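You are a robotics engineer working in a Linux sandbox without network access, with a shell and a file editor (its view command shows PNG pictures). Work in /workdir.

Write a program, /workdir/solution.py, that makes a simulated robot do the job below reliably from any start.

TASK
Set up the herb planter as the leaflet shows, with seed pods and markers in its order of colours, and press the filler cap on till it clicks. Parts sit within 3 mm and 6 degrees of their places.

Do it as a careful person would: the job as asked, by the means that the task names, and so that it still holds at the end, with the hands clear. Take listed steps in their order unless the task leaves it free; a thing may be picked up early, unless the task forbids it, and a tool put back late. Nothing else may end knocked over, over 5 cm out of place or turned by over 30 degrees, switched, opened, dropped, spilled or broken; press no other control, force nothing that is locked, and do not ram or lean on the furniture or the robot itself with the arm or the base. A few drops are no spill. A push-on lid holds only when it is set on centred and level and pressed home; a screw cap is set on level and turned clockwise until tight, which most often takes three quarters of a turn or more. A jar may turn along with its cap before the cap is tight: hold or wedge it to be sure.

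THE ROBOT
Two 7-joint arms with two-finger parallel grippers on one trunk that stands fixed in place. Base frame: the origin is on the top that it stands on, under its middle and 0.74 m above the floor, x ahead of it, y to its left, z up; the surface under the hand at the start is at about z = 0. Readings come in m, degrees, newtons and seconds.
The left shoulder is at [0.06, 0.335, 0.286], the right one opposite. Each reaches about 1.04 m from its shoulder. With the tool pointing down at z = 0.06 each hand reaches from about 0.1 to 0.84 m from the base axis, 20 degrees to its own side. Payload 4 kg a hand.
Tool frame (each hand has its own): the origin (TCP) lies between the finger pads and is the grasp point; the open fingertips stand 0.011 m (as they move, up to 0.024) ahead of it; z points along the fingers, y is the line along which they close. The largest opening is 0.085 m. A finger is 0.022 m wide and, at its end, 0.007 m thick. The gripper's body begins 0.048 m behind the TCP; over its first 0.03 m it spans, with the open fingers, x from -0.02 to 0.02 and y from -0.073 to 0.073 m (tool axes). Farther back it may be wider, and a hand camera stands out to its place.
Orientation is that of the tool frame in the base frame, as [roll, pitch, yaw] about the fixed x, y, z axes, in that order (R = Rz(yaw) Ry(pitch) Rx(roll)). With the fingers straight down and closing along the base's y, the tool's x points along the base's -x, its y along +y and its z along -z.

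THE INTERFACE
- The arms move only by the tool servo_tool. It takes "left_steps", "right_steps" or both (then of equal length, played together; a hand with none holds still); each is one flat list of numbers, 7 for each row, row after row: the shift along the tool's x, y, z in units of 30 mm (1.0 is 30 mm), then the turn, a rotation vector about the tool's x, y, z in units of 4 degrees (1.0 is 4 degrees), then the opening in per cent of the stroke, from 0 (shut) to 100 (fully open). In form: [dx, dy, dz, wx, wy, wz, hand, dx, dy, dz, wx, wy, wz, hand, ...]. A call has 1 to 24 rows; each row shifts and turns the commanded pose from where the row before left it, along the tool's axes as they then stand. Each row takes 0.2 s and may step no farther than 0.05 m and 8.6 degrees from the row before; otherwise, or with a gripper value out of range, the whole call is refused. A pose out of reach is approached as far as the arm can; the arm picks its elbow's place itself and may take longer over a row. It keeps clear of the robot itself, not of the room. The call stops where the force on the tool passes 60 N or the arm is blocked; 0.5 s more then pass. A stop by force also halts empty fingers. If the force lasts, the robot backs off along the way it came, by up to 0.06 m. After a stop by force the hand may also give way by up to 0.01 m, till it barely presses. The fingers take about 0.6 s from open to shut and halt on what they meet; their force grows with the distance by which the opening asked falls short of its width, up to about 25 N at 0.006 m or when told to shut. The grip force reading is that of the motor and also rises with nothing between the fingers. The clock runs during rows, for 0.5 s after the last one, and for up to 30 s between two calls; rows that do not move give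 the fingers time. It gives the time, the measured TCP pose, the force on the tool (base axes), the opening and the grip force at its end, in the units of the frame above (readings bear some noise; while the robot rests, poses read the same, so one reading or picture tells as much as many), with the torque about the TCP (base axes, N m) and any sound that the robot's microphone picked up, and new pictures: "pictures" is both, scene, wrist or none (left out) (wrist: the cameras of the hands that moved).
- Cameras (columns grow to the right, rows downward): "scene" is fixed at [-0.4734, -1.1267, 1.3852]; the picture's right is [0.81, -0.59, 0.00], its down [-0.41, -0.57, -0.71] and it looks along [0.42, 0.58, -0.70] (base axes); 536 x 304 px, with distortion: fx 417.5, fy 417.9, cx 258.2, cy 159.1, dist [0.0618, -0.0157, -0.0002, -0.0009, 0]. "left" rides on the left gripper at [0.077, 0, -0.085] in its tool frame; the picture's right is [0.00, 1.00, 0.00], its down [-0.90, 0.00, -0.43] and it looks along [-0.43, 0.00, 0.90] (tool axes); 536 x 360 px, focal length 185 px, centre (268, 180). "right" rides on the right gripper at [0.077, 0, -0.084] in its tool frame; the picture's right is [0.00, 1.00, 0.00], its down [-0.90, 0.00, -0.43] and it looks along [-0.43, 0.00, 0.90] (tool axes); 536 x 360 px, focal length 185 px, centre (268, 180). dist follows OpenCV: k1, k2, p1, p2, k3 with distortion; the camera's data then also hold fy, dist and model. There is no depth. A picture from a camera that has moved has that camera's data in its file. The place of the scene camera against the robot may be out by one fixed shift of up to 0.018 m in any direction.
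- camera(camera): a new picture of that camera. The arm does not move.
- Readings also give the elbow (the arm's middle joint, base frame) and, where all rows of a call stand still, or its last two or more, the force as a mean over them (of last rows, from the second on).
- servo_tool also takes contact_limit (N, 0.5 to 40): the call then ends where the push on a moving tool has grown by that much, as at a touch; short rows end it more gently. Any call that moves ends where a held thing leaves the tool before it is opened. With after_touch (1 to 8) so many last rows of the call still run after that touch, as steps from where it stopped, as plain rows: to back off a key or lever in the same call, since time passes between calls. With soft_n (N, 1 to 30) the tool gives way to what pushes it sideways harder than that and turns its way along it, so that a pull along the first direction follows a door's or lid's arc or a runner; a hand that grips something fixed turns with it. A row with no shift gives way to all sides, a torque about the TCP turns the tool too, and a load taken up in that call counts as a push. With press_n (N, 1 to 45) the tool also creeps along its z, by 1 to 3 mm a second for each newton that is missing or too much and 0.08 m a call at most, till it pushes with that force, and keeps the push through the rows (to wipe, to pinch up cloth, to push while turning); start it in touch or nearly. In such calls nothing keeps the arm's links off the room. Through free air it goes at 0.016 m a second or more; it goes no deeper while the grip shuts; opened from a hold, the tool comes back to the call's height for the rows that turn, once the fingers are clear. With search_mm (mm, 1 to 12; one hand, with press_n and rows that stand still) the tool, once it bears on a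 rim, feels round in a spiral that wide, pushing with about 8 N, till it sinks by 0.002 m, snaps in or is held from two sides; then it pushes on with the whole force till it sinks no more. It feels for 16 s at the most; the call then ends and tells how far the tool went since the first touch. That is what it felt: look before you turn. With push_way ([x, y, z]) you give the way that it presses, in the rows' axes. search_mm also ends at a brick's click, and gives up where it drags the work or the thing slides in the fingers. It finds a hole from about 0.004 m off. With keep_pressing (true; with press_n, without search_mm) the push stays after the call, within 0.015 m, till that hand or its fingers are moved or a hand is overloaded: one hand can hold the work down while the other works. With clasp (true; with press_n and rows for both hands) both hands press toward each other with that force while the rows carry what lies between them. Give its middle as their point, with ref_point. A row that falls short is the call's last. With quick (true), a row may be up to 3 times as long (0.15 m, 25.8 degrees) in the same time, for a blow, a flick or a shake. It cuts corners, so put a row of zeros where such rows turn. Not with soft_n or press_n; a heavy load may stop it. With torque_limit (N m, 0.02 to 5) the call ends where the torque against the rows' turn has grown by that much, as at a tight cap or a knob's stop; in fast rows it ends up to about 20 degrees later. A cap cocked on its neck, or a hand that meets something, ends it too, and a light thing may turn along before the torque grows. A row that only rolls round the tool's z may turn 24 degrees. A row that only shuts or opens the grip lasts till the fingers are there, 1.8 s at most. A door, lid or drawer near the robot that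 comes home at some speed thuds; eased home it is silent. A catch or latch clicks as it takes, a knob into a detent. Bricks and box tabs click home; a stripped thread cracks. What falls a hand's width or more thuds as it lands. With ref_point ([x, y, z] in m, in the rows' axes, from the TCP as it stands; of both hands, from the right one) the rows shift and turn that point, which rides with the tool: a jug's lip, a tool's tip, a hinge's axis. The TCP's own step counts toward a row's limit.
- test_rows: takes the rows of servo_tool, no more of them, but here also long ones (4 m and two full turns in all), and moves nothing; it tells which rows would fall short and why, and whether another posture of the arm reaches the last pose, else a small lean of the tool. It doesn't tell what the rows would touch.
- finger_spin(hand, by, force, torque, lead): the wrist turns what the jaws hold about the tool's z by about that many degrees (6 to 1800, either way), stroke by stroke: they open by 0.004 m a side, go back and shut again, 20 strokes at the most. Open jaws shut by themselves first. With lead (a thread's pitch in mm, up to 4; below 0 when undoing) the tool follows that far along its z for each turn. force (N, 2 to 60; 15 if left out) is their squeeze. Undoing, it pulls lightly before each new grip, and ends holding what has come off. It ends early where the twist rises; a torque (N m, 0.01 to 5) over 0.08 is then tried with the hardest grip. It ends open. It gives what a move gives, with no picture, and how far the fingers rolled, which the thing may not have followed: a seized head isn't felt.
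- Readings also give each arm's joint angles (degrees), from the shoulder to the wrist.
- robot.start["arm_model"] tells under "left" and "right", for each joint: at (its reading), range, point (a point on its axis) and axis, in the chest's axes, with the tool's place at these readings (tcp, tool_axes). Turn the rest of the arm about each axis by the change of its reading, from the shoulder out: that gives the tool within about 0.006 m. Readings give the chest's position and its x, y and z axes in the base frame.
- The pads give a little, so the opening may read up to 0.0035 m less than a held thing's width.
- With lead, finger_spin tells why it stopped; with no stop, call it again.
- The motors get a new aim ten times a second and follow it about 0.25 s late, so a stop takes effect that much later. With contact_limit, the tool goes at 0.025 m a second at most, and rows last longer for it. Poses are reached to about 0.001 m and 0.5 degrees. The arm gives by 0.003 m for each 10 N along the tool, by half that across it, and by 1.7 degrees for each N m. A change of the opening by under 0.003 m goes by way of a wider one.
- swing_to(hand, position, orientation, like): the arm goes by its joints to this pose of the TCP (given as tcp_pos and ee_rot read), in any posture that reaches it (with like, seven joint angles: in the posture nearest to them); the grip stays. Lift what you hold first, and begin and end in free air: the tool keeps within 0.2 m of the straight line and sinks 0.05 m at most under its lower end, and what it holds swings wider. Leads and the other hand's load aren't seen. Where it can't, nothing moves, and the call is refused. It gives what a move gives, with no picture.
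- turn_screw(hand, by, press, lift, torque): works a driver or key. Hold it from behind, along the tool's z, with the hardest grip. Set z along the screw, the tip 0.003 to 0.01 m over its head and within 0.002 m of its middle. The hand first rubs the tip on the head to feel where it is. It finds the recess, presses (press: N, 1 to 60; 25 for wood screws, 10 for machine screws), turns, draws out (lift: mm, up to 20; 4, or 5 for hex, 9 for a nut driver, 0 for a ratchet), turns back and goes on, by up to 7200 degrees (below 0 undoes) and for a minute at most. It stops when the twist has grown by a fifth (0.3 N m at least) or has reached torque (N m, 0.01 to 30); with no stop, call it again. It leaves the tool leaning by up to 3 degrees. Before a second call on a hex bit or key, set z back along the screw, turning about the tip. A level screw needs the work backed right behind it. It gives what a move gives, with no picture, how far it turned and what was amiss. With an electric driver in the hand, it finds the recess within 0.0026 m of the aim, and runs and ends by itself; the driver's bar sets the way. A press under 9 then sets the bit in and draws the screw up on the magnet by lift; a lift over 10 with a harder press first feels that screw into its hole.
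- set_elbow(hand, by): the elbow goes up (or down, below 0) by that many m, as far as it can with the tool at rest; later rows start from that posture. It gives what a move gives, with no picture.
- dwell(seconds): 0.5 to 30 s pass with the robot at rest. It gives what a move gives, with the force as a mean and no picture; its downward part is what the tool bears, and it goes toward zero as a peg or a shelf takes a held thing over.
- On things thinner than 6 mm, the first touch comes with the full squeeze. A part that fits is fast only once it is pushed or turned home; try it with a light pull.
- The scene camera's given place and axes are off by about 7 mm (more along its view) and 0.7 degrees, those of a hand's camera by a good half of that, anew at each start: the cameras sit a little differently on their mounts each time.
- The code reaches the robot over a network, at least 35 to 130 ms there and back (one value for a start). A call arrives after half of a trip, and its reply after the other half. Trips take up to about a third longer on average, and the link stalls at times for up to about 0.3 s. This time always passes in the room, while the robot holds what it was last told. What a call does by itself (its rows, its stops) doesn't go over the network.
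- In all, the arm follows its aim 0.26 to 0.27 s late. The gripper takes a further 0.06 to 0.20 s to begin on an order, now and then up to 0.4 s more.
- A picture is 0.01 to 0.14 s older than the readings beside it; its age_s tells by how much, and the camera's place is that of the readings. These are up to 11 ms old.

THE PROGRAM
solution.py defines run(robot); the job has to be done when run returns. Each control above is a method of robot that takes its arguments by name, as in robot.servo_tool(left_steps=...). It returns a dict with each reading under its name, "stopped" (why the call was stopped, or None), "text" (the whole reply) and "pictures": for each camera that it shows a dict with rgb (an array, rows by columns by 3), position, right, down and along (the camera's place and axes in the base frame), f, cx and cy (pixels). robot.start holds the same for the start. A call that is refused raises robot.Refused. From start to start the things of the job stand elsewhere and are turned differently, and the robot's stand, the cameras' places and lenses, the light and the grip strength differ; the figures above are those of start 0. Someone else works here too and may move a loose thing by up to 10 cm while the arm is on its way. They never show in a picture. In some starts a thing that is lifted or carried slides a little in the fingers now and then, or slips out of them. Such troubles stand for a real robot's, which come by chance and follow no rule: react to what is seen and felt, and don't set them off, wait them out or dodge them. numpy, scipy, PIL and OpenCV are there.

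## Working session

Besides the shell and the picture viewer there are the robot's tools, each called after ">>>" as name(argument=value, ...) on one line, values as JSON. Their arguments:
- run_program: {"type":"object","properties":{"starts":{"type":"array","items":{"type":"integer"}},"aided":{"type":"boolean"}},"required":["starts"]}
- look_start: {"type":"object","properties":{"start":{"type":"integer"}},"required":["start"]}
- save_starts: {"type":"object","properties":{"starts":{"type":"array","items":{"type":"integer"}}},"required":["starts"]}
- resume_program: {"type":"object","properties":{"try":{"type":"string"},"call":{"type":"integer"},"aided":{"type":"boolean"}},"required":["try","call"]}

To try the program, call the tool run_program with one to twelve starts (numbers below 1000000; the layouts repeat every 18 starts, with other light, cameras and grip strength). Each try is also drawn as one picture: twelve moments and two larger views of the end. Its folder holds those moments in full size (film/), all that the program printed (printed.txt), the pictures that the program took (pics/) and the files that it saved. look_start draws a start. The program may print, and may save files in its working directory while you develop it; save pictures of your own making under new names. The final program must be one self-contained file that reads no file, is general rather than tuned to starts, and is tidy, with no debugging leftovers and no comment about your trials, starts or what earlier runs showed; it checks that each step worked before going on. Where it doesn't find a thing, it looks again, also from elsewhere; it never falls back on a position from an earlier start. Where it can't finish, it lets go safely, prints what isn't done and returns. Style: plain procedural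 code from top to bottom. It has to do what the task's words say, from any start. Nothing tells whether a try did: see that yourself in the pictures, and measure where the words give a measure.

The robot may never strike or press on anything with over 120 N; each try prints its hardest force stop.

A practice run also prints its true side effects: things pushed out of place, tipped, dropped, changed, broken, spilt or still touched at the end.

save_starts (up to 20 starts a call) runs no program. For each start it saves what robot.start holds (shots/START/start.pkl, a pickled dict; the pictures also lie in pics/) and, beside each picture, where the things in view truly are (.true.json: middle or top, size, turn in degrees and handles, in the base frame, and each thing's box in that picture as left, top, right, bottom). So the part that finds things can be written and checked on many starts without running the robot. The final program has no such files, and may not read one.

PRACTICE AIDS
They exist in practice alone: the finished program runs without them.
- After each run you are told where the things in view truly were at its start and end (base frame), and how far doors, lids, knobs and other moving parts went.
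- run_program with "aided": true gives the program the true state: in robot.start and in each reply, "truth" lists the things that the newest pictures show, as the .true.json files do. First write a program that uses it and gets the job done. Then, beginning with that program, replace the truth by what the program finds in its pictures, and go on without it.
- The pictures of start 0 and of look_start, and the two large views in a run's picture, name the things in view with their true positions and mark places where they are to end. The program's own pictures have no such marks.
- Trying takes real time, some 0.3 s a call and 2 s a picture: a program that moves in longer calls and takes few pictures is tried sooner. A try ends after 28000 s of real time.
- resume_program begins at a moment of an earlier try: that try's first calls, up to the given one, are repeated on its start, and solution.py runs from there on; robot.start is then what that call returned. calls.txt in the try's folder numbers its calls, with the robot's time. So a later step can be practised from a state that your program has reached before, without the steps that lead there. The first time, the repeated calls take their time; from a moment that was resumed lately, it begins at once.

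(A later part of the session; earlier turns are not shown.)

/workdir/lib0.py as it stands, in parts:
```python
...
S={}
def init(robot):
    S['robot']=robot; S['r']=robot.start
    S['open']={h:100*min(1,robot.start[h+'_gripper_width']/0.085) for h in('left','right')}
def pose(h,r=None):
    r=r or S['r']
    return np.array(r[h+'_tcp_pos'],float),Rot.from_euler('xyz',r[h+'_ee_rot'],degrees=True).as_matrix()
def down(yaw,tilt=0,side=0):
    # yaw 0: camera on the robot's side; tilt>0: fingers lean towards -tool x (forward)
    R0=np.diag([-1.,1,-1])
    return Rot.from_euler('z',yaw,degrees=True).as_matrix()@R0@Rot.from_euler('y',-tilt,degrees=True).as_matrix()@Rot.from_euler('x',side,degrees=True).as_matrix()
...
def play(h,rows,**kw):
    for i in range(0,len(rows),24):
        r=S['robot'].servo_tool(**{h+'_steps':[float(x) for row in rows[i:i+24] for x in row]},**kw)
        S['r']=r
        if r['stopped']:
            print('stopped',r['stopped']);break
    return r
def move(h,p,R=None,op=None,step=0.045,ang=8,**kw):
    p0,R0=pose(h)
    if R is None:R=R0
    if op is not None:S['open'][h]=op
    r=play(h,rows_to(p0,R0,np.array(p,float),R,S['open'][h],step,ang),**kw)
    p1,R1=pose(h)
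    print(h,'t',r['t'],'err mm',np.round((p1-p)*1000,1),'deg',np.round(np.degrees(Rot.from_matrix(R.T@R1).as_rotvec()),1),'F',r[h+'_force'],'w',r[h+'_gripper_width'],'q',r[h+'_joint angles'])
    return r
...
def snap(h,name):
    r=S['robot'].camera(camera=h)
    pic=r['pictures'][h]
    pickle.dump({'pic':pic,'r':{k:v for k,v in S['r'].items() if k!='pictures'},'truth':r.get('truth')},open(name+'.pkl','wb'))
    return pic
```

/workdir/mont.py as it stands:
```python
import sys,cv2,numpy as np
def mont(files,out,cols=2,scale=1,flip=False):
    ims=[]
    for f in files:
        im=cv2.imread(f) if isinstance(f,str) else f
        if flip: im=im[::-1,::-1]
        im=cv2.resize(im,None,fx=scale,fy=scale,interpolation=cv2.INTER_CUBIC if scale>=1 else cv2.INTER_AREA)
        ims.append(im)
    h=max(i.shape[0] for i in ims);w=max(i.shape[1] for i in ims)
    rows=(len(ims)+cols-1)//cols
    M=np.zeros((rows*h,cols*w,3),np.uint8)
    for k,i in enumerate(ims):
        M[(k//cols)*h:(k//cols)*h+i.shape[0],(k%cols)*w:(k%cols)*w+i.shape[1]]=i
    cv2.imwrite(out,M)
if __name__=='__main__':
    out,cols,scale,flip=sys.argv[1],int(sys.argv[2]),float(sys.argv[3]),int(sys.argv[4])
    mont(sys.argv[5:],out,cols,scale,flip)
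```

```bash
cd /workdir; head -30 runs/004_start0/printed.txt | cut -c1-170; python3 - <<'E'
import pickle,glob,numpy as np
from scipy.spatial.transform import Rotation as Rot
np.set_printoptions(precision=4,suppress=True,linewidth=200)
fs=sorted(glob.glob('runs/004_start0/*.pkl'))
for f in fs:
    d=pickle.load(open(f,'rb')); h='left' if '/L_' in f else 'right'
    p=d['pic'];st=d['r']
    R=Rot.from_euler('xyz',st[h+'_ee_rot'],degrees=True).as_matrix()
    print(f[-14:],R.T@(p['position']-st[h+'_tcp_pos']),R.T@p['along'],R.T@p['right'],st[h+'_tcp_pos'],st[h+'_ee_rot'])
from mont import mont
mont([pickle.load(open(f,'rb'))['pic']['rgb'][...,::-1] for f in fs],'tmp/a.png',5,0.7,True)
E
```

```text
right t 3.0 err mm [-0.7 -0.3  0. ] deg [ 0. -0. -0.] F [-0.2, -0.5, 0.5] w 0.0851 q [21.2, -1.6, 15.3, 109.5, 0.4, 72.0, 173.9]
left t 6.2 err mm [2.  0.8 1.4] deg [-0.3 -0.   0. ] F [-0.9, 0.4, 0.0] w 0.0851 q [72.6, 18.3, 66.9, 123.0, -21.3, 51.6, -173.2]
left t 7.0 err mm [-1.3  0.1 -0.2] deg [-0.  0. -0.] F [-0.8, 0.7, -0.2] w 0.0851 q [73.7, 18.5, 68.4, 123.7, -22.2, 51.4, -172.2]
  settled [-1.2 -0.1 -0.2]
left t 8.7 err mm [-0.  -0.7 -0.3] deg [-0.  0. -0.] F [0.2, -0.4, 1.0] w 0.0851 q [74.2, 19.2, 69.4, 123.5, -23.0, 51.8, -171.2]
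  settled [-0.1 -0.3 -0.3]
left t 11.6 err mm [ 0.2  0.5 -0.6] deg [0. 0. 0.] F [-0.4, -0.6, 0.7] w 0.0851 q [75.5, 16.2, 60.6, 123.4, -18.5, 50.0, -138.8]
left t 12.4 err mm [-0.8 -0.6  0.9] deg [ 0.  -0.  -0.2] F [-0.7, -0.2, 0.8] w 0.0851 q [76.1, 15.9, 60.8, 123.4, -18.3, 50.1, -139.5]
  settled [-0.7 -0.6  0.9]
left t 14.1 err mm [ 0.8 -0.2 -0.3] deg [0.  0.  0.3] F [0.2, 0.2, -0.5] w 0.0851 q [75.4, 16.3, 60.4, 123.2, -18.6, 50.1, -138.5]
  settled [ 0.7 -0.3 -0.2]
left t 17.0 err mm [ 0.2 -0.8 -1.2] deg [ 0.  -0.1  0. ] F [0.0, 0.1, -0.7] w 0.0851 q [74.3, 11.1, 48.5, 127.2, -11.7, 45.9, -108.1]
left t 17.8 err mm [ 0.4  0.4 -0.6] deg [-0.  -0.1 -0.2] F [-0.4, 0.1, 0.0] w 0.0851 q [71.1, 14.7, 46.6, 129.5, -16.3, 41.5, -103.2]
  settled [ 0.2  0.4 -0.4]
left t 19.6 err mm [0.4 0.3 0.7] deg [-0.  -0.2 -0.2] F [-0.5, 0.5, -0.2] w 0.0851 q [71.3, 14.5, 46.7, 129.5, -16.1, 41.6, -103.5]
  settled [0.5 0.3 0.6]
left t 21.4 err mm [-1.5 -1.5  0.5] deg [-0.1 -0.1  0.1] F [-0.2, 0.1, 0.2] w 0.0851 q [74.6, 10.7, 48.5, 127.2, -11.3, 46.1, -108.9]
left t 23.2 err mm [-0.4  2.3 -0.1] deg [ 0.2 -0.1  0.3] F [0.3, -0.2, -0.4] w 0.0851 q [29.4, 9.1, 43.8, 136.5, -40.2, 51.7, -45.6]
left t 24.0 err mm [1.1 1.2 0.6] deg [-0.1  0.3 -0.1] F [-0.3, -0.2, -0.6] w 0.0851 q [28.5, 11.4, 43.1, 138.0, -43.6, 49.5, -42.1]
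  settled [1.1 1.  0.4]
left t 25.7 err mm [ 0.1 -0.4 -0.8] deg [ 0.  -0.1 -0.2] F [-0.2, -0.1, -0.1] w 0.0851 q [28.2, 11.8, 42.9, 138.2, -44.3, 49.7, -41.3]
  settled [ 0.1 -0.4 -0.9]
left t 29.1 err mm [-0.7 -3.5 -1.2] deg [-0.3 -0.   0.1] F [-0.4, -0.2, 0.8] w 0.0851 q [90.2, 29.7, 54.2, 111.9, -8.7, 62.4, -122.3]
left t 30.1 err mm [-2.1  1.2  2.9] deg [-0.1  0.   0.2] F [0.3, -0.4, 0.3] w 0.0851 q [86.8, 34.4, 50.7, 115.8, -12.8, 54.7, -119.8]
  settled [-2.1  1.1  3.3]
left t 31.8 err mm [ 0.2 -0.2 -1.5] deg [ 0.5  0.2 -0.2] F [-0.1, 0.3, 0.3] w 0.0851 q [85.9, 35.4, 50.1, 115.1, -13.5, 55.0, -119.5]
  settled [ 0.1 -0.3 -1.4]
left t 33.8 err mm [2.1 0.5 0.6] deg [-0.1 -0.2  0. ] F [-0.1, -0.4, 0.6] w 0.0851 q [88.8, 29.5, 53.8, 111.5, -8.7, 63.1, -121.6]
left t 35.8 err mm [-1.6  0.8  0.1] deg [ 0.1  0.1 -0. ] F [0.3, 0.8, 0.6] w 0.0851 q [78.9, 3.8, 46.9, 133.3, -3.9, 44.2, -74.3]
left t 36.6 err mm [ 2.3 -1.3 -1.8] deg [ 0.3  0.2 -0. ] F [-0.5, -0.1, 0.7] w 0.0851 q [67.3, 12.5, 37.8, 137.0, -13.2, 34.0, -64.2]
t0/L_deck0.pkl [ 0.0765  0.0005 -0.0851] [-0.4307 -0.0008  0.9025] [-0.0011  1.      0.0004] [0.352, 0.2257, 0.1753] [180.0, 0.0, -180.0]
t0/L_deck1.pkl [ 0.0769  0.0004 -0.0848] [-0.4309 -0.0013  0.9024] [-0.0008  1.      0.001 ] [0.3381, 0.1903, 0.1754] [-180.0, 0.0, 134.7]
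t0/L_deck2.pkl [ 0.0774  0.0002 -0.0848] [-0.4312 -0.0008  0.9023] [-0.0021  1.      0.    ] [0.3025, 0.173, 0.1463] [180.0, 0.1, 90.2]
t0/L_deck3.pkl [ 0.0772  0.0002 -0.0849] [-0.4314  0.0001  0.9021] [-0.0007  1.     -0.0004] [0.3021, 0.2338, 0.1548] [-179.8, 25.0, 90.2]
t0/L_deck4.pkl [ 0.0772  0.0003 -0.085 ] [-0.4305  0.0002  0.9027] [-0.0011  1.     -0.0007] [0.3021, 0.1298, 0.118] [-179.6, -20.1, 90.2]
t0/L_deck5.pkl [ 0.0773 -0.0001 -0.0846] [-0.4306  0.      0.9026] [-0.0017  1.0001 -0.0008] [0.2628, 0.1875, 0.1253] [-179.9, 0.3, 45.1]
t0/L_deck6.pkl [ 0.0767  0.0002 -0.0848] [-0.4297 -0.0015  0.9029] [-0.0004  0.9999  0.0014] [0.3383, 0.2618, 0.1747] [-179.8, 0.2, -134.8]
t0/L_deck7.pkl [ 0.0764 -0.0006 -0.0848] [-0.4291  0.      0.9033] [-0.0005  1.     -0.0003] [0.3004, 0.2792, 0.1456] [-179.7, -0.3, -89.8]
t0/L_deck8.pkl [ 0.0765 -0.0002 -0.0847] [-0.4295 -0.0013  0.903 ] [-0.0016  1.      0.0006] [0.2972, 0.2801, 0.1684] [-179.6, 0.8, -90.2]
t0/L_deck9.pkl [ 0.0771  0.0005 -0.0849] [-0.431  -0.0007  0.9023] [-0.0016  1.     -0.    ] [0.4165, 0.2258, 0.197] [-179.8, -19.7, -179.8]
0/L_deckc0.pkl [ 0.0764  0.0007 -0.0846] [-0.4304 -0.0007  0.9027] [-0.0016  1.      0.    ] [0.2914, 0.2258, 0.0756] [179.9, -0.3, 179.9]
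0/L_deckc1.pkl [ 0.0765  0.0002 -0.0845] [-0.4305 -0.0008  0.9027] [-0.0018  1.      0.0001] [0.4301, 0.2257, 0.0773] [180.0, 0.1, 179.9]
0/L_deckc2.pkl [ 0.0769  0.0002 -0.0847] [-0.4309  0.0006  0.9024] [-0.0006  1.     -0.0009] [0.3701, 0.1392, 0.0762] [-179.9, 0.0, 90.1]
0/L_deckc3.pkl [ 0.0776  0.0001 -0.0846] [-0.43   -0.0003  0.9029] [-0.0007  1.      0.    ] [0.2302, 0.1392, 0.076] [179.9, 0.1, 90.1]
t0/R_deck0.pkl [ 0.0756  0.0006 -0.0851] [-0.4303 -0.0011  0.9027] [-0.0012  1.      0.0006] [0.301, 0.2759, 0.1766] [179.8, 0.1, -90.0]
t0/R_deck1.pkl [ 0.0765  0.0016 -0.0852] [-0.4299 -0.0009  0.9029] [-0.0012  1.      0.0005] [0.3168, 0.2404, 0.1823] [-179.9, 9.5, -135.3]
t0/R_deck2.pkl [ 0.075   0.0008 -0.0846] [-0.4292 -0.0011  0.9032] [-0.0003  1.      0.001 ] [0.3028, 0.2174, 0.156] [179.9, 24.8, -90.3]
t0/R_deck3.pkl [ 0.0775  0.0016 -0.0851] [-0.4305 -0.0017  0.9026] [-0.0014  1.      0.0013] [0.3528, 0.2259, 0.1756] [-179.7, 0.0, -179.7]
t0/R_deck4.pkl [ 0.0752  0.0007 -0.0855] [-0.4292 -0.0001  0.9033] [-0.0016  1.     -0.0005] [0.2898, 0.2521, 0.1763] [180.0, 0.0, -83.6]
t0/R_tank0.pkl [ 0.0775  0.0017 -0.0853] [-0.4306 -0.0007  0.9026] [-0.0011  1.      0.0002] [0.3644, -0.0197, 0.2033] [-180.0, 0.0, -180.0]
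t0/R_tank1.pkl [ 0.0764  0.0016 -0.0851] [-0.4303 -0.0009  0.9027] [-0.0017  1.      0.0002] [0.348, 0.0175, 0.2034] [180.0, 0.0, -135.0]
t0/R_tank2.pkl [ 0.0756  0.0006 -0.0854] [-0.4297 -0.0001  0.903 ] [-0.001   1.     -0.0003] [0.3097, 0.0338, 0.2031] [-179.7, 0.0, -90.1]
t0/R_tank3.pkl [ 0.0755  0.0008 -0.0847] [-0.4301 -0.0005  0.9029] [-0.0011  1.      0.    ] [0.3106, -0.0176, 0.1972] [179.8, 24.8, -89.9]
t0/R_tank4.pkl [ 0.0784  0.0002 -0.0852] [-0.4306 -0.0003  0.9025] [-0.0007  1.      0.0001] [0.3476, -0.058, 0.2047] [179.8, -0.1, 134.9]
t0/R_tank5.pkl [ 0.0784 -0.001  -0.0853] [-0.4311  0.0005  0.9024] [-0.0009  1.     -0.0011] [0.3093, -0.0731, 0.2044] [-179.7, -0.1, 90.4]
t0/R_tank6.pkl [ 0.0781  0.0013 -0.0849] [-0.431   0.0003  0.9024] [-0.0012  1.     -0.0009] [0.4011, -0.0192, 0.1576] [-179.6, -20.0, 179.7]
```

View /workdir/tmp/a.png

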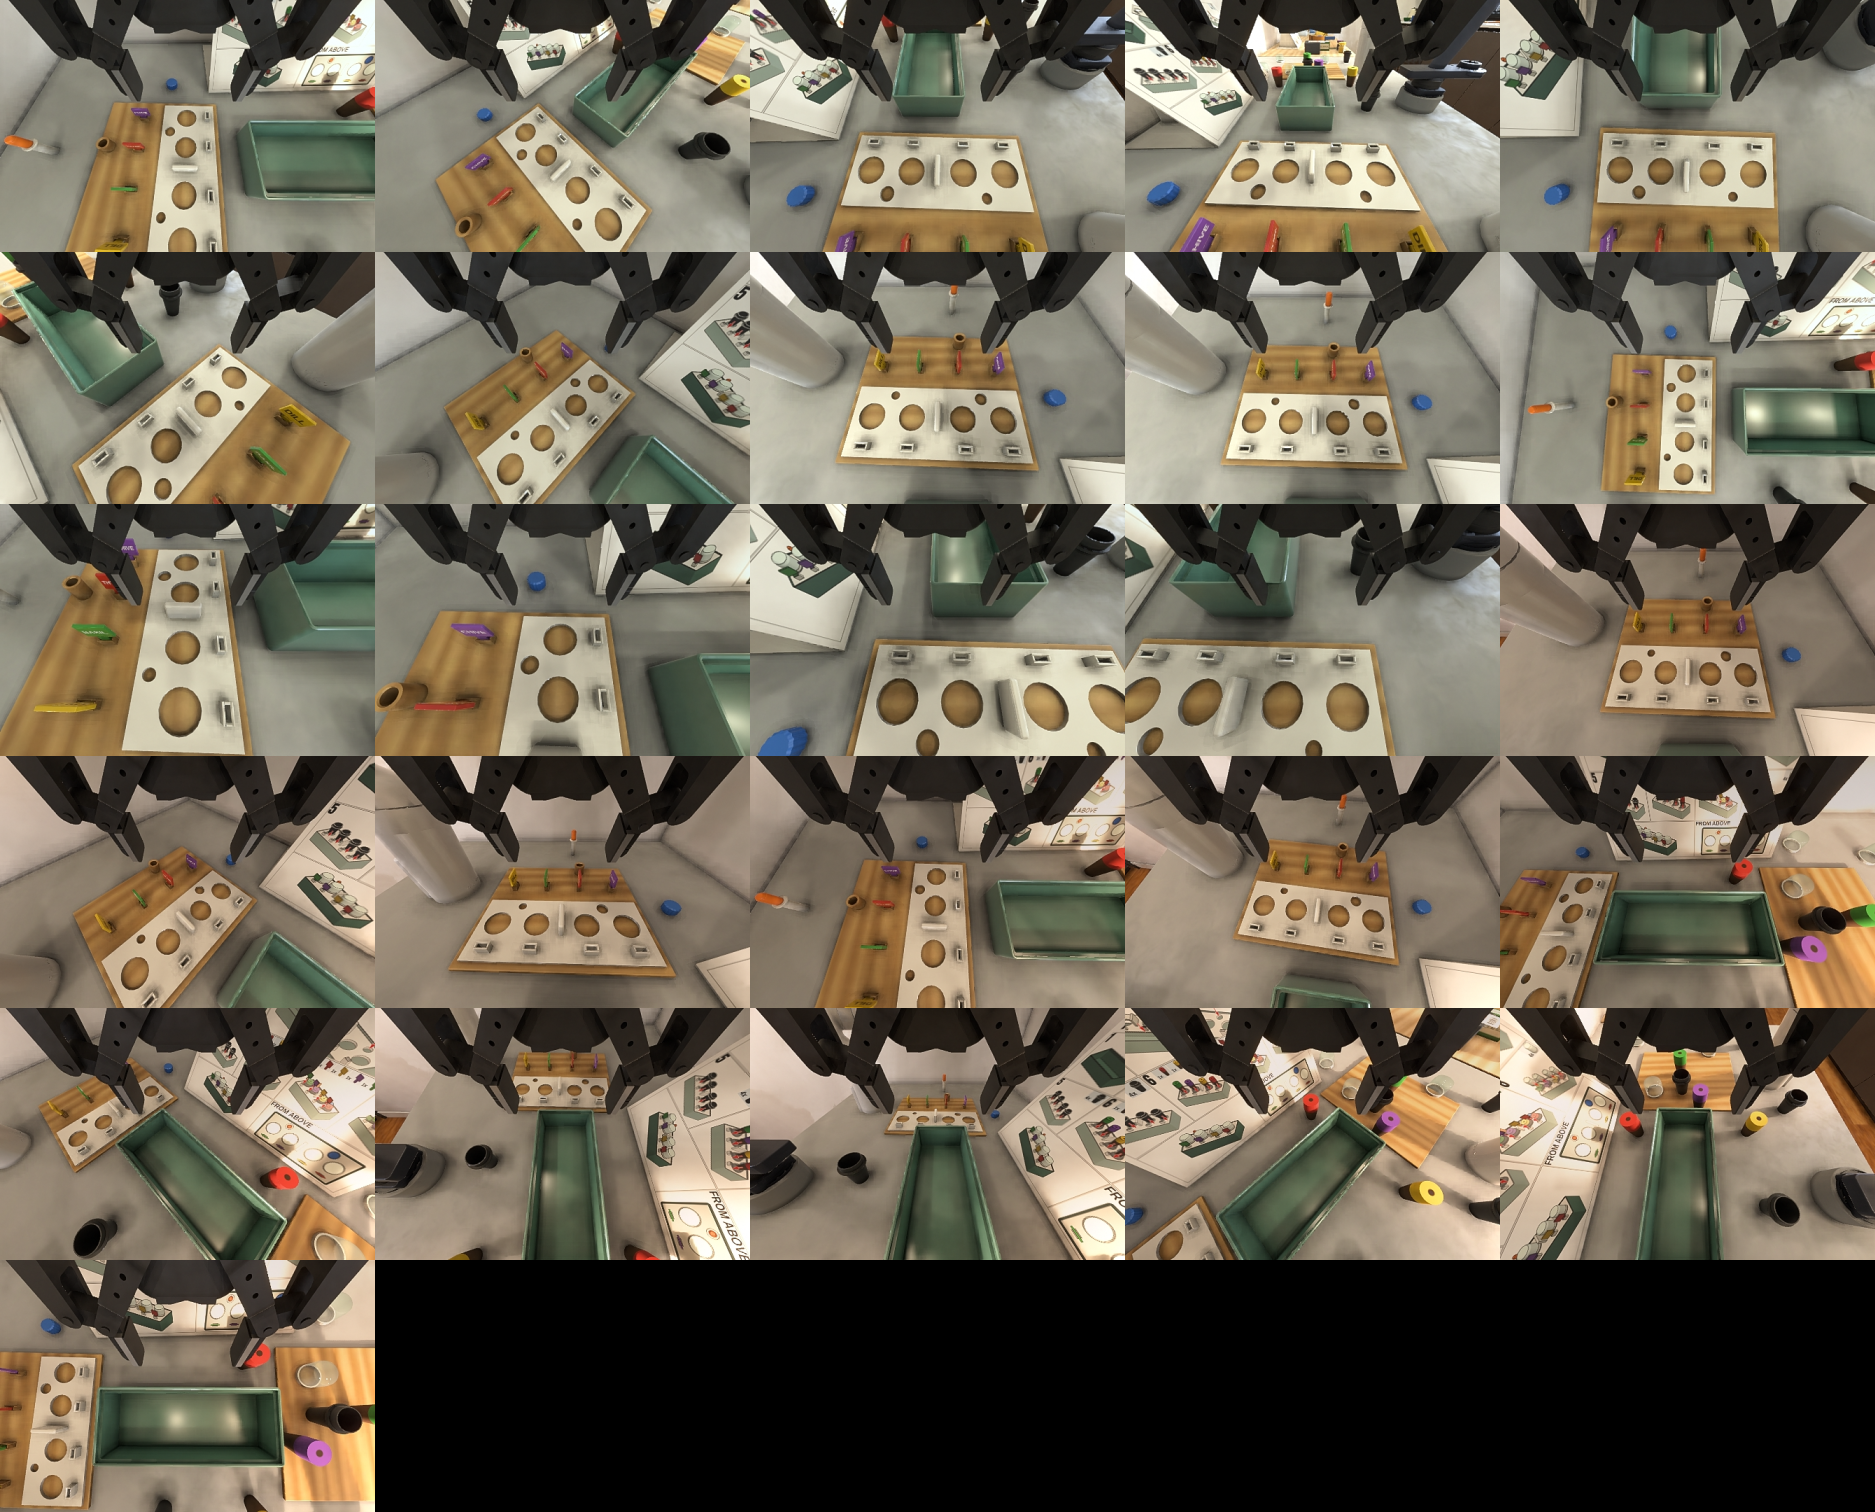

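```bash
cd /workdir; cat > v0.py <<'E'
import numpy as np, cv2, pickle, glob
from scipy.spatial.transform import Rotation as Rot
from scipy.ndimage import map_coordinates
from scipy.optimize import least_squares
np.set_printoptions(precision=4,suppress=True,linewidth=200)
def load(f):
    d=pickle.load(open(f,'rb')); p=d['pic']
    R=np.array([p['right'],p['down'],p['along']]).T
    u,_,vt=np.linalg.svd(R)
    return dict(rgb=p['rgb'],R0=u@vt,p0=np.array(p['position']),f=p['f'],c=np.array([p['cx'],p['cy']]),r=d['r'],truth=d.get('truth'),name=f)
def cam(v,m=np.zeros(6)):
    v=dict(v); v['p']=v['p0']+v['R0']@m[:3]; v['R']=v['R0']@Rot.from_rotvec(m[3:6]).as_matrix()
    if len(m)>6: v['f']=v['f']*(1+m[6])
    if len(m)>7: v['k']=m[7]
    return v
def proj(v,P):
    q=(P-v['p'])@v['R']
    x=q[...,:2]/q[...,2:]
    if 'k' in v: x=x*(1+v['k']*(x**2).sum(-1,keepdims=True))
    return x*v['f']+v['c']-0.5
def ortho(v,O,ex,ey,w,h,res):
    i,j=np.meshgrid(np.arange(w)-w/2+.5,np.arange(h)-h/2+.5)
    P=np.array(O)+i[...,None]*res*np.array(ex)+j[...,None]*res*np.array(ey)
    uv=proj(v,P).astype(np.float32)
    return cv2.remap(v['rgb'][...,::-1],uv[...,0],uv[...,1],cv2.INTER_CUBIC)
def grid(im,res,step=0.01):
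    im=im.copy();h,w=im.shape[:2];s=step/res
    for k in range(-40,41):
        x=int(round(w/2+k*s-.5));y=int(round(h/2+k*s-.5))
        for xx in ([x] if 0<=x<w else []):
            im[:8,xx]=(255,0,255);im[-8:,xx]=(255,0,255);im[::8,xx]=(255,0,255) if k%5==0 else (255,255,0)
            if k%2==0: cv2.putText(im,str(int(round(k*step*1000))),(xx-10,20),0,0.4,(255,0,255))
        for yy in ([y] if 0<=y<h else []):
            im[yy,:8]=(255,0,255);im[yy,::8]=(255,0,255) if k%5==0 else (255,255,0)
            if k%2==0: cv2.putText(im,str(int(round(-k*step*1000))),(10,yy+4),0,0.4,(255,0,255))
    return im
E
python3 - <<'E'
from v0 import *
from mont import mont
a=np.radians(-1);ex=[np.cos(a),np.sin(a),0];ey=[np.sin(a),-np.cos(a),0]
ims=[grid(ortho(cam(load(f'runs/004_start0/{n}.pkl')),[0.302,0.226,0.012],ex,ey,1500,640,0.0002),0.0002) for n in('L_deck4','L_deck7')]
mont(ims,'tmp/a.png',1,1)
E
```

```text
(no output)
```

View /workdir/tmp/a.png

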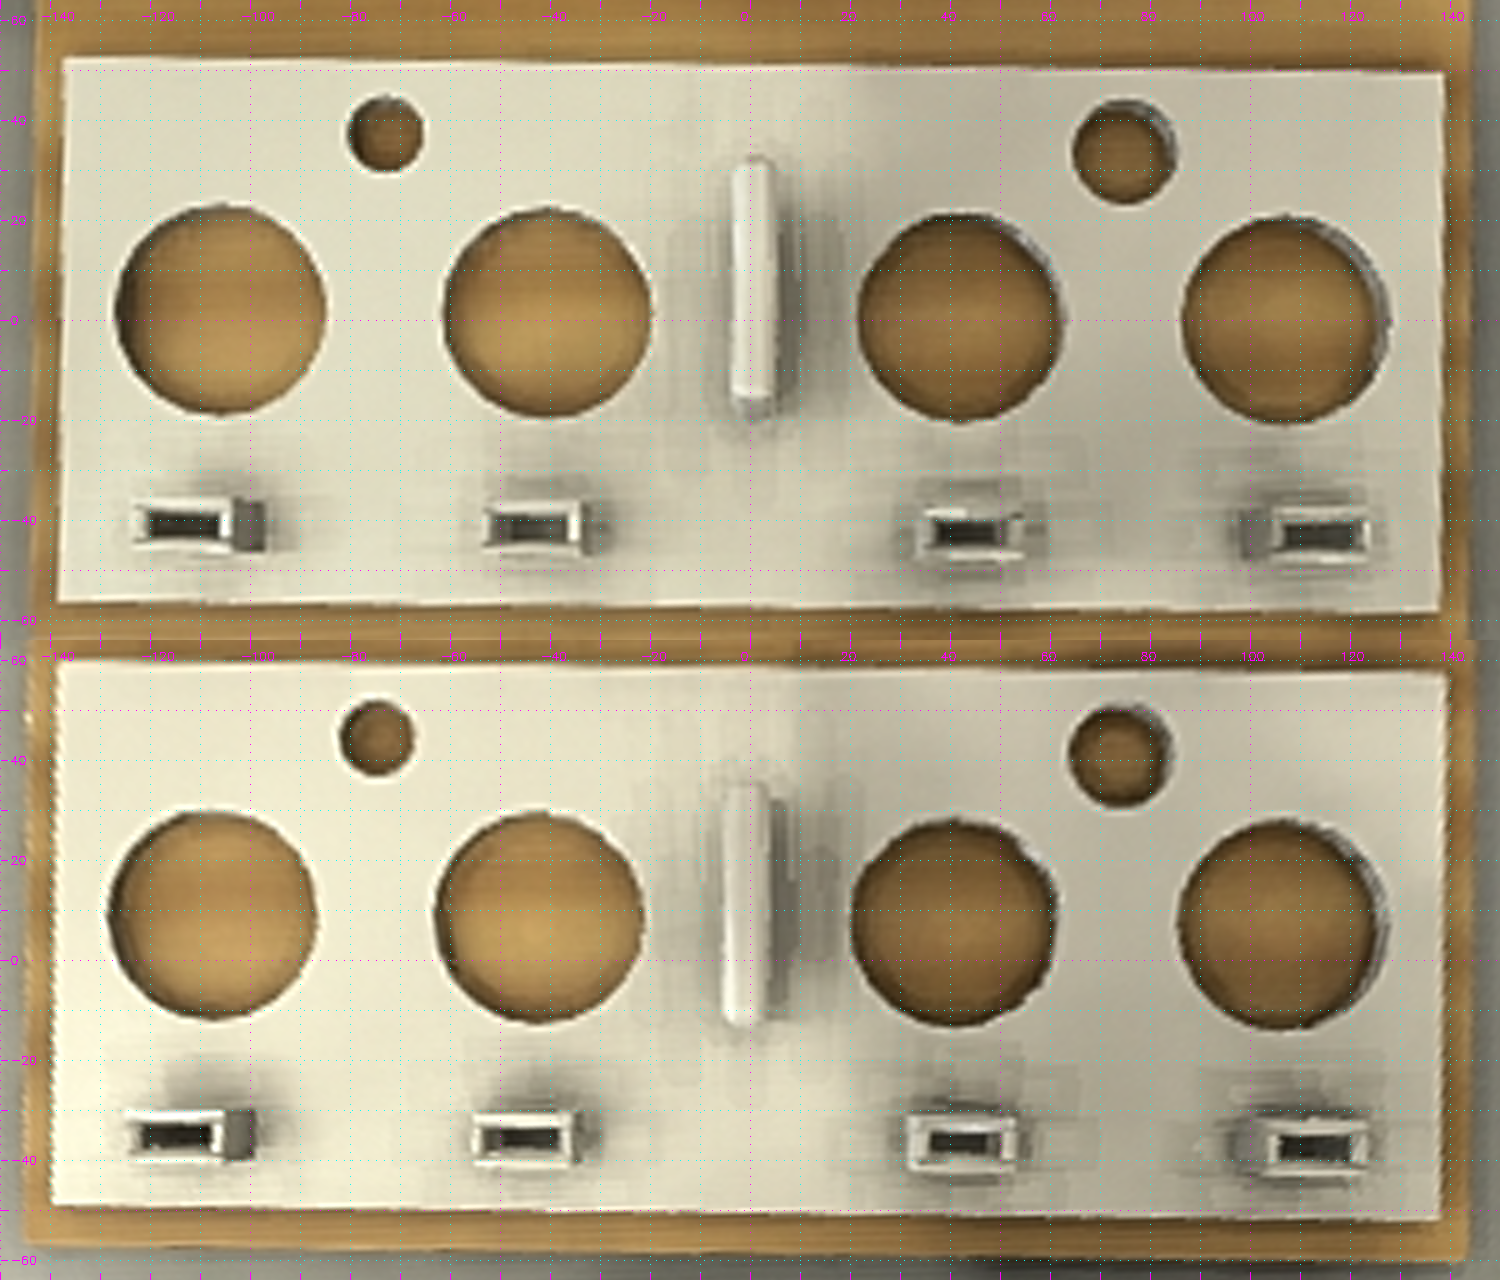

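```bash
cd /workdir; cat >> v0.py <<'E'
def circle(c,r,n):
    a=np.arange(n)*2*np.pi/n
    e=np.c_[np.cos(a),np.sin(a),0*a]
    return np.array(c)+r*e, e
def rect(c,hx,hy,step):
    P=[];N=[]
    for s in(-1,1):
        for t in np.linspace(-1,1,int(2*hx/step)+2)[1:-1]: P.append([t*hx,s*hy,0]);N.append([0,s,0])
        for t in np.linspace(-1,1,int(2*hy/step)+2)[1:-1]: P.append([s*hx,t*hy,0]);N.append([s,0,0])
    return np.array(P)+c,np.array(N,float)
def normals(v,P,N,Z):
    T=np.cross(N,Z)
    uv=proj(v,P);t=proj(v,P+1e-4*T)-uv;n=np.c_[t[:,1],-t[:,0]];n/=np.linalg.norm(n,axis=1,keepdims=True)
    n*=np.sign(((proj(v,P+1e-4*N)-uv)*n).sum(1))[:,None]
    return uv,n
def search(img,uv,n,L,pol=1):
    s=np.arange(-L-1,L+1.01,0.25);t=np.c_[-n[:,1],n[:,0]]
    pr=0
    for k in(-1,0,1):
        q=uv[:,None]+s[None,:,None]*n[:,None]+k*t[:,None]
        pr=pr+cv2.remap(img,q[...,0].astype(np.float32),q[...,1].astype(np.float32),cv2.INTER_CUBIC)/3
    g=(pr[:,4:]-pr[:,:-4]);g=np.abs(g) if pol==0 else g*pol
    s=s[2:-2]
    i=np.argmax(g[:,1:-1]*np.exp(-0.5*(s[1:-1]/(L*1.2))**2),1)+1;j=np.arange(len(i))
    a,b,c=g[j,i-1],g[j,i],g[j,i+1]
    d=s[i]+0.25*np.clip(0.5*(a-c)/np.minimum(a-2*b+c,-1e-6),-1,1)
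    ok=(uv[:,0]>4)&(uv[:,0]<531)&(uv[:,1]>4)&(uv[:,1]<355)
    return d,b*ok
def handmask(rgb):
    m=np.zeros(rgb.shape[:2],np.uint8)
    poly=np.array([[0,360],[95,262],[150,255],[186,205],[210,205],[210,260],[195,300],[220,298],[320,298],[341,300],[326,260],[326,205],[350,205],[386,255],[441,262],[536,360]])
    cv2.fillPoly(m,[poly],1)
    return m
E
cat > ba0.py <<'E'
from v0 import *
import sys
def model(g):
    g=g/1000
    parts=[rect([0,0,0],g[0],g[1],0.006)];parts[0]=(parts[0][0],-parts[0][1])
    for x in(-g[3],-g[2],g[2],g[3]): parts.append(circle([x,g[4],0],g[5],32))
    parts.append(circle([g[6],g[7],0],g[8],16));parts.append(circle([g[9],g[10],0],g[11],20))
    return parts
g0=np.array([140,55,42,108,4,21,-75,40,8,75,38,10.5])
P0=[len(p[0]) for p in model(g0)]
def pts(g):
    gg=g/1000
    P,N=rect([0,0,0],0.14,0.055,0.006);P=P*[gg[0]/0.14,gg[1]/0.055,1]
    parts=[(P,-N)]+model(g)[1:]
    return np.vstack([p[0] for p in parts]),np.vstack([p[1] for p in parts])
src=sys.argv[1]; extra=int(sys.argv[2])
V=[load(f) for f in sorted(glob.glob('runs/004_start0/?_deck*.pkl'))]
for v in V:
    v['h']=0 if '/L_' in v['name'] else 1
    v['img']=cv2.GaussianBlur(v['rgb'][...,2].astype(np.float32),(0,0),0.6)
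    if src=='tcp':
        h=['left','right'][v['h']]
        R=Rot.from_euler('xyz',v['r'][h+'_ee_rot'],degrees=True).as_matrix()
        v['p0']=v['r'][h+'_tcp_pos']+R@[0.077,0,-0.085]
        a=np.radians(25.5);v['R0']=R@np.array([[0,1,0],[-np.cos(a),0,-np.sin(a)],[-np.sin(a),0,np.cos(a)]]).T
nm=6+extra
def unpack(x):
    m=[x[:nm]/1000,x[nm:2*nm]/1000];d=x[2*nm:2*nm+12].reshape(2,6)/1000
    return m,d,x[2*nm+12:]
x=np.r_[np.zeros(2*nm),302,226,12,0,0,-17,302,226,12,0,0,-17,g0]
for L in(8,6,4,2,1.5,1.5):
    m,d,g=unpack(x);P,N=pts(g);obs=[]
    for v in V:
        dd=d[v['h']];Rd=Rot.from_rotvec(dd[3:]).as_matrix();W=P@Rd.T+dd[:3]
        c=cam(v,m[v['h']]);uv,n=normals(c,W,N@Rd.T,Rd[:,2]);e,s=search(v['img'],uv,n,L)
        hm=handmask(v['rgb'])[np.clip(uv[:,1],0,359).astype(int),np.clip(uv[:,0],0,535).astype(int)]
        ok=(s>10)&(hm==0);obs.append((ok,uv+e[:,None]*n,n))
    def res(x,split=False):
        m,d,g=unpack(x);P,N=pts(g);o=[]
        for v,(ok,q,n) in zip(V,obs):
            dd=d[v['h']];W=P@Rot.from_rotvec(dd[3:]).as_matrix().T+dd[:3]
            o.append(((proj(cam(v,m[v['h']]),W)-q)*n).sum(1)[ok])
        if split:return o
        return np.concatenate(o+[(g-g0)*(1 if L>3 else 0.01)])
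    x=least_squares(res,x,loss='cauchy',f_scale=max(0.3,L/5)).x
m,d,g=unpack(x)
print('mount mm/mrad',m[0]*1000,m[1]*1000,'\ndeck',d*1000,'\ng',g)
print(np.array([np.median(np.abs(o)) for o in res(x,True)]))
pickle.dump((m,d,g),open(f'tmp/ba_{src}_{extra}.pkl','wb'))
E
python3 ba0.py tcp 0; python3 ba0.py cam 2;python3 ba0.py cam 0
```

```text
mount mm/mrad [-1.8971 -2.1448 -3.0972  2.3253  7.2117 -4.7125] [-1.7722  2.91   -6.2549  4.2726  7.8442 -8.869 ] 
deck [[301.685  226.117   12.4363   0.2441  -0.4379 -19.42  ]
 [301.718  226.1466  13.4328  -1.3413   0.3483 -17.9944]] 
g [139.961   54.9817  41.9535 107.936    3.9844  21.1966 -74.9472  39.9496   7.5554  74.9619  37.9174  10.534 ]
[0.1015 0.1224 0.0998 0.0962 0.1272 0.0805 0.1351 0.1074 0.1055 0.1179 0.1094 0.1396 0.1676 0.2128 0.128  0.1155 0.0968 0.1079 0.1038]
mount mm/mrad [-2.0476 -1.968  -3.7932  1.8016  6.4717 -0.6663 -0.5546 -0.1213] [-1.1074  1.8978 -7.4964 -0.1063  4.1984 -5.2509  1.9277 -0.2275] 
deck [[301.995  226.3118  12.7649   1.1214  -1.1403 -24.5326]
 [300.9743 227.3928  13.8542   1.5999  -0.9368 -24.0959]] 
g [140.1373  55.0315  41.9958 108.0576   4.0108  21.226  -74.9973  39.9889   7.5625  75.0353  37.9659  10.5377]
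[0.1326 0.084  0.1026 0.0994 0.1089 0.0884 0.1126 0.1092 0.1153 0.102  0.0971 0.1375 0.1552 0.1664 0.1003 0.0997 0.0865 0.1133 0.0843]
mount mm/mrad [-2.051  -1.9566 -3.8901  1.881   6.4857 -0.6719] [-1.1207  2.0919 -7.1297  0.4499  4.2193 -5.1568] 
deck [[301.9954 226.3148  12.7598   1.0225  -1.1375 -24.5201]
 [300.9805 227.3984  13.9655   0.8301  -0.8201 -24.1757]] 
g [140.1263  55.0278  41.9944 108.0532   4.0071  21.2245 -74.9959  39.9857   7.5623  75.038   37.9665  10.5409]
[0.138  0.0832 0.1035 0.1011 0.1081 0.0899 0.1112 0.1099 0.1105 0.1007 0.0989 0.1317 0.1524 0.1765 0.0988 0.109  0.0837 0.122  0.0811]
```

```bash
cd /workdir
cat >> v0.py <<'E'
def load2(f,h,m=None):
    v=load(f)
    R=Rot.from_euler('xyz',v['r'][h+'_ee_rot'],degrees=True).as_matrix()
    v['p0']=v['r'][h+'_tcp_pos']+R@[0.077,0,-0.085]
    a=np.radians(25.5);v['R0']=R@np.array([[0,1,0],[-np.cos(a),0,-np.sin(a)],[-np.sin(a),0,np.cos(a)]]).T
    v['T']=(np.array(v['r'][h+'_tcp_pos']),R)
    if m is None: m=pickle.load(open('tmp/ba_tcp_0.pkl','rb'))[0][h=='right']
    return cam(v,m)
E
python3 - <<'E'
from v0 import *
from mont import mont
ex=[0,-1,0];ey=[-1,0,0]
ims=[grid(ortho(load2(f'runs/004_start0/{n}.pkl','right'),[0.31,-0.02,0.07],ex,ey,1600,760,0.0002),0.0002) for n in('R_tank0','R_tank6')]
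mont(ims,'tmp/a.png',1,1)
E
```

```text
(no output)
```

View /workdir/tmp/a.png

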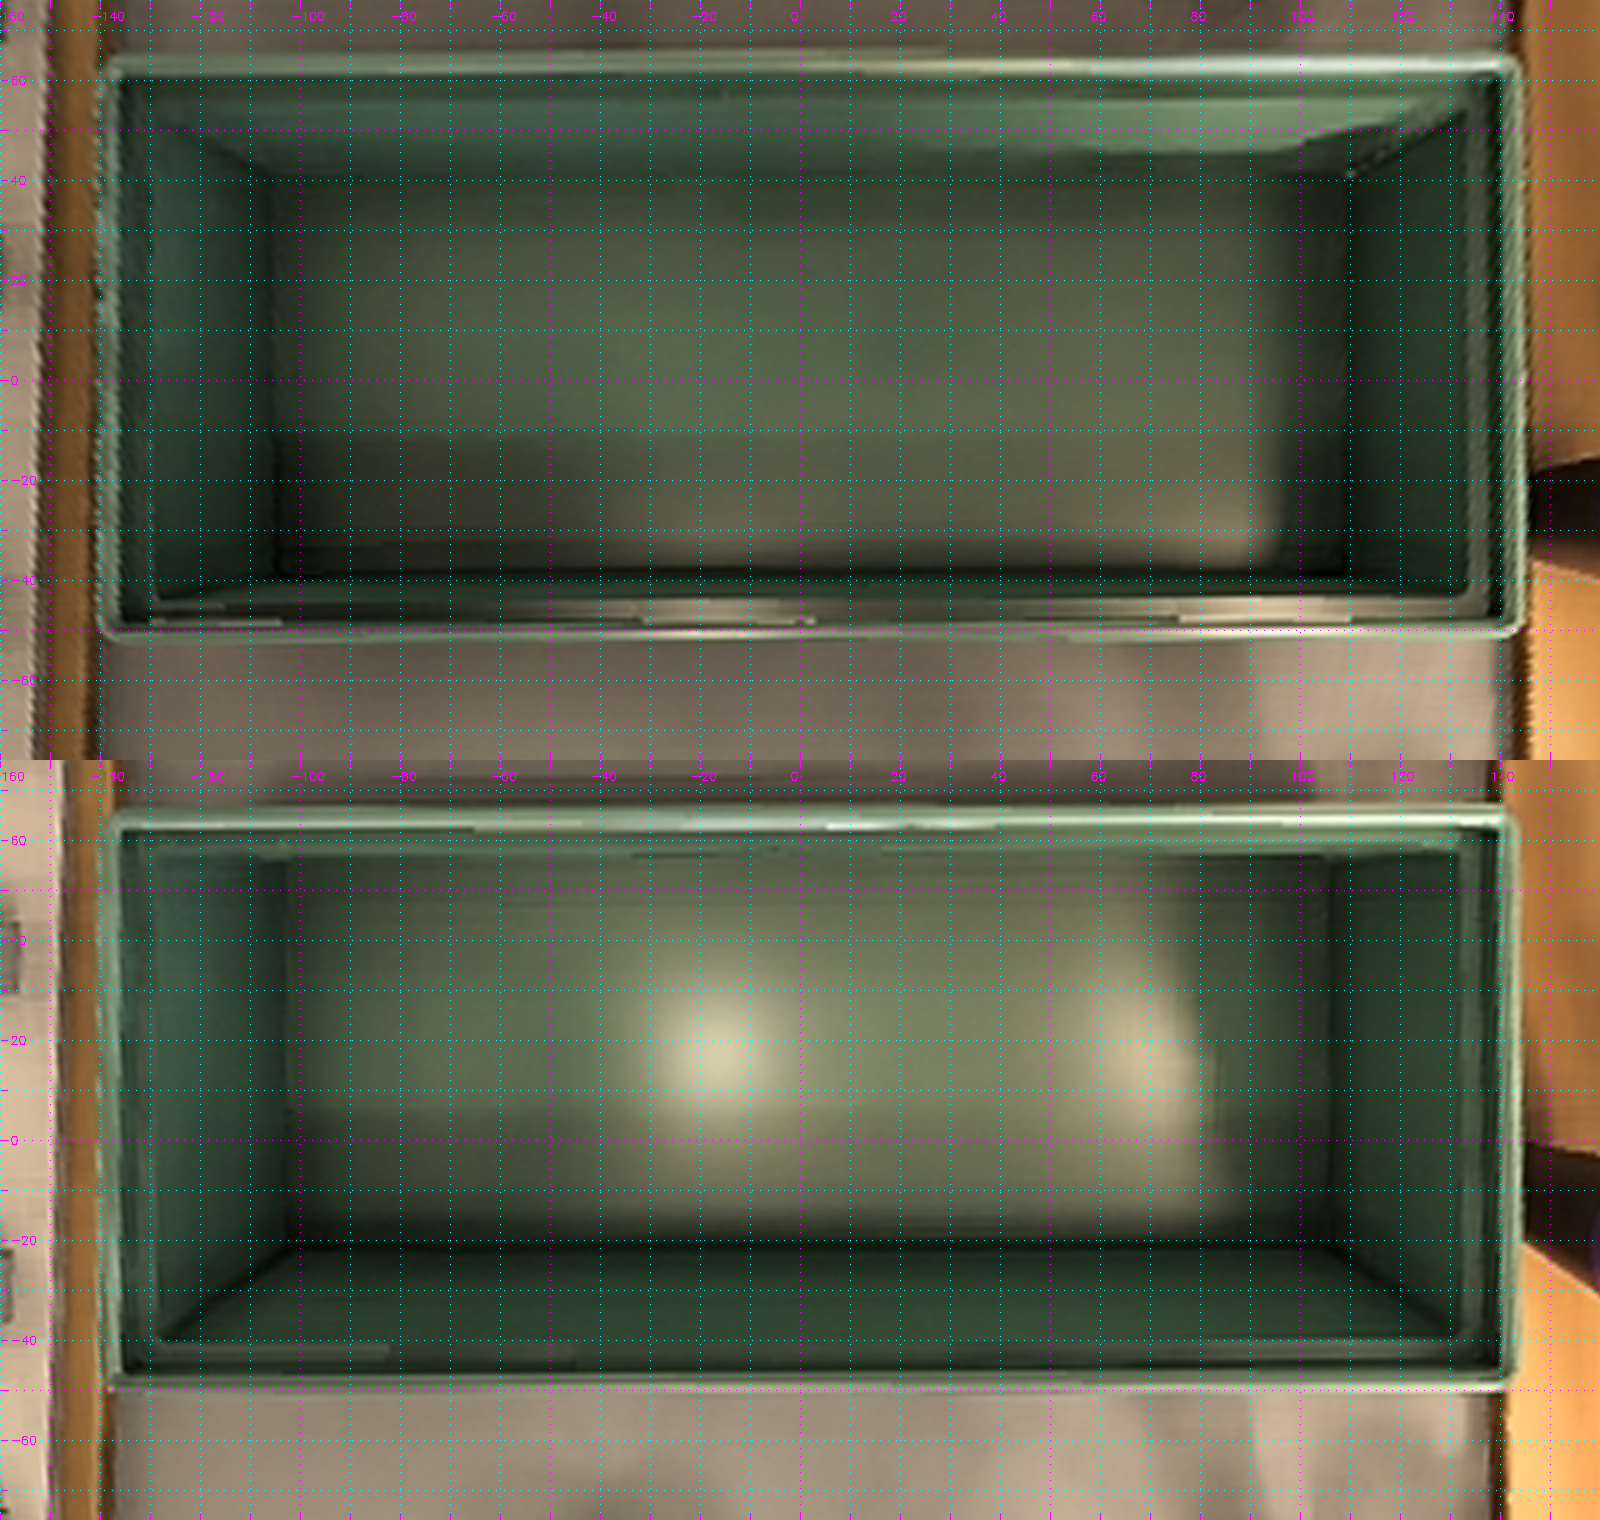

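```bash
cd /workdir; cat > ba1.py <<'E'
from v0 import *
V=[load2(f,'right') for f in sorted(glob.glob('runs/004_start0/R_tank*.pkl'))]+[load2(f'runs/004_start0/L_deck{i}.pkl','left') for i in (0,2,9,'c2','c3')]
P1,N=rect([0,0,0],0.14,0.056,0.005);P1=P1/[0.14,0.056,1]
def pts(x):
    Rd=Rot.from_euler('z',x[3],degrees=True).as_matrix()
    return (P1*[x[4],x[5],0]/1000)@Rd.T+x[:3]/1000,N@Rd.T
def ridge(img,uv,n,L):
    s=np.arange(-L-2,L+2.01,0.25);t=np.c_[-n[:,1],n[:,0]]
    pr=0
    for k in(-2,-1,0,1,2):
        q=uv[:,None]+s[None,:,None]*n[:,None]+k*t[:,None]
        pr=pr+cv2.remap(img,q[...,0].astype(np.float32),q[...,1].astype(np.float32),cv2.INTER_CUBIC)/5
    g=pr[:,8:-8]-0.5*(pr[:,16:]+pr[:,:-16]);s=s[8:-8]
    i=np.argmax(g,1)
    ok=(uv[:,0]>4)&(uv[:,0]<531)&(uv[:,1]>4)&(uv[:,1]<355)
    return s[i],g.max(1)*ok
x=np.array([317,-22,66,-90.5,142.5,57.5])
for L in(4,3,2,1.5,1.5):
    W,Nw=pts(x);obs=[]
    for v in V:
        img=cv2.GaussianBlur(v['rgb'][...,1].astype(np.float32),(0,0),0.6)
        uv,n=normals(v,W,Nw,[0,0,1]);e,s=ridge(img,uv,n,L)
        hm=handmask(v['rgb'])[np.clip(uv[:,1],0,359).astype(int),np.clip(uv[:,0],0,535).astype(int)]
        obs.append(((s>8)&(hm==0),uv+e[:,None]*n,n))
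    def res(x,split=False):
        W,_=pts(x);o=[((proj(v,W)-q)*n).sum(1)[ok] for v,(ok,q,n) in zip(V,obs)]
        return o if split else np.concatenate(o)
    x=least_squares(res,x,loss='cauchy',f_scale=max(0.3,L/5)).x
    print(x)
print(np.array([np.median(np.abs(o)) for o in res(x,True)]),[len(o) for o in res(x,True)])
E
python3 ba1.py
cat lib0.py > solution.py; cat >> solution.py <<'E'
def go(h,p,R,name=None,**kw):
    move(h,p,R,**kw)
    r=play(h,[[0,0,0,0,0,0,S['open'][h]]]*2)
    if name: snap(h,name)
def run(robot):
    init(robot)
    def look(h,T,dist,yaw,tilt,name,u=0.25):
        R=down(yaw,tilt)
        a=np.array([-0.43,0,0.903]); d=np.array([-0.903,0,-0.43])
        v=a-u*d; v/=np.linalg.norm(v)
        cam=np.array(T)-R@v*dist
        p=cam-R@np.array([0.077,0,-0.085])
        p0,R0=pose(h)
        if p0[2]<0.15: move(h,[p0[0],p0[1],0.17])
        move(h,[p[0],p[1],max(p[2],0.17)],R)
        go(h,p,R,name)
    h='left'
    look(h,[0.508,0.266,0.011],0.13,0,0,'L_cap0',0.1)
    look(h,[0.508,0.266,0.011],0.15,0,30,'L_cap1',0.1)
    look(h,[0.336,0.494,0.041],0.19,70,20,'L_gauge0',0.1)
    look(h,[0.336,0.494,0.041],0.19,45,-10,'L_gauge1',0.1)
    look(h,[0.409,0.32,0.03],0.16,0,10,'L_mark0',0.1)
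    look(h,[0.409,0.32,0.03],0.16,45,10,'L_mark1',0.1)
    look(h,[0.45,0.03,0.06],0.15,-45,-15,'L_tank0',0.6)
    move(h,[0.35,0.4,0.3],down(0))
    h='right'
    look(h,[0.432,-0.135,0.04],0.16,0,0,'R_pod0',0.1)
    look(h,[0.432,-0.135,0.04],0.19,0,25,'R_pod1',0.1)
    look(h,[0.504,-0.511,0.02],0.15,0,0,'R_dome0',0.1)
    look(h,[0.504,-0.511,0.02],0.17,0,25,'R_dome1',0.1)
    look(h,[0.504,-0.511,0.02],0.15,-45,-20,'R_dome2',0.1)
    look(h,[0.149,0.023,0.03],0.16,45,0,'R_cup0',0.1)
    look(h,[0.149,0.023,0.03],0.17,70,25,'R_cup1',0.1)
    look(h,[0.149,0.023,0.03],0.16,45,-20,'R_cup2',0.1)
E
```

```text
[316.3238 -22.926   65.7664 -89.898  143.4273  57.9008]
[316.3219 -22.9414  65.7607 -89.8893 143.4047  57.8833]
[316.2956 -22.9883  65.7144 -89.8593 143.4102  57.8989]
[316.2884 -23.0015  65.7067 -89.8574 143.3938  57.9157]
[316.2876 -23.0149  65.6902 -89.859  143.3961  57.9198]
[0.2507 0.2507 0.2513 0.2521 0.2514 0.2502 0.2526 0.2516 0.2514 0.497  0.2724 0.2552] [156, 134, 116, 110, 138, 119, 156, 90, 68, 111, 27, 30]
```

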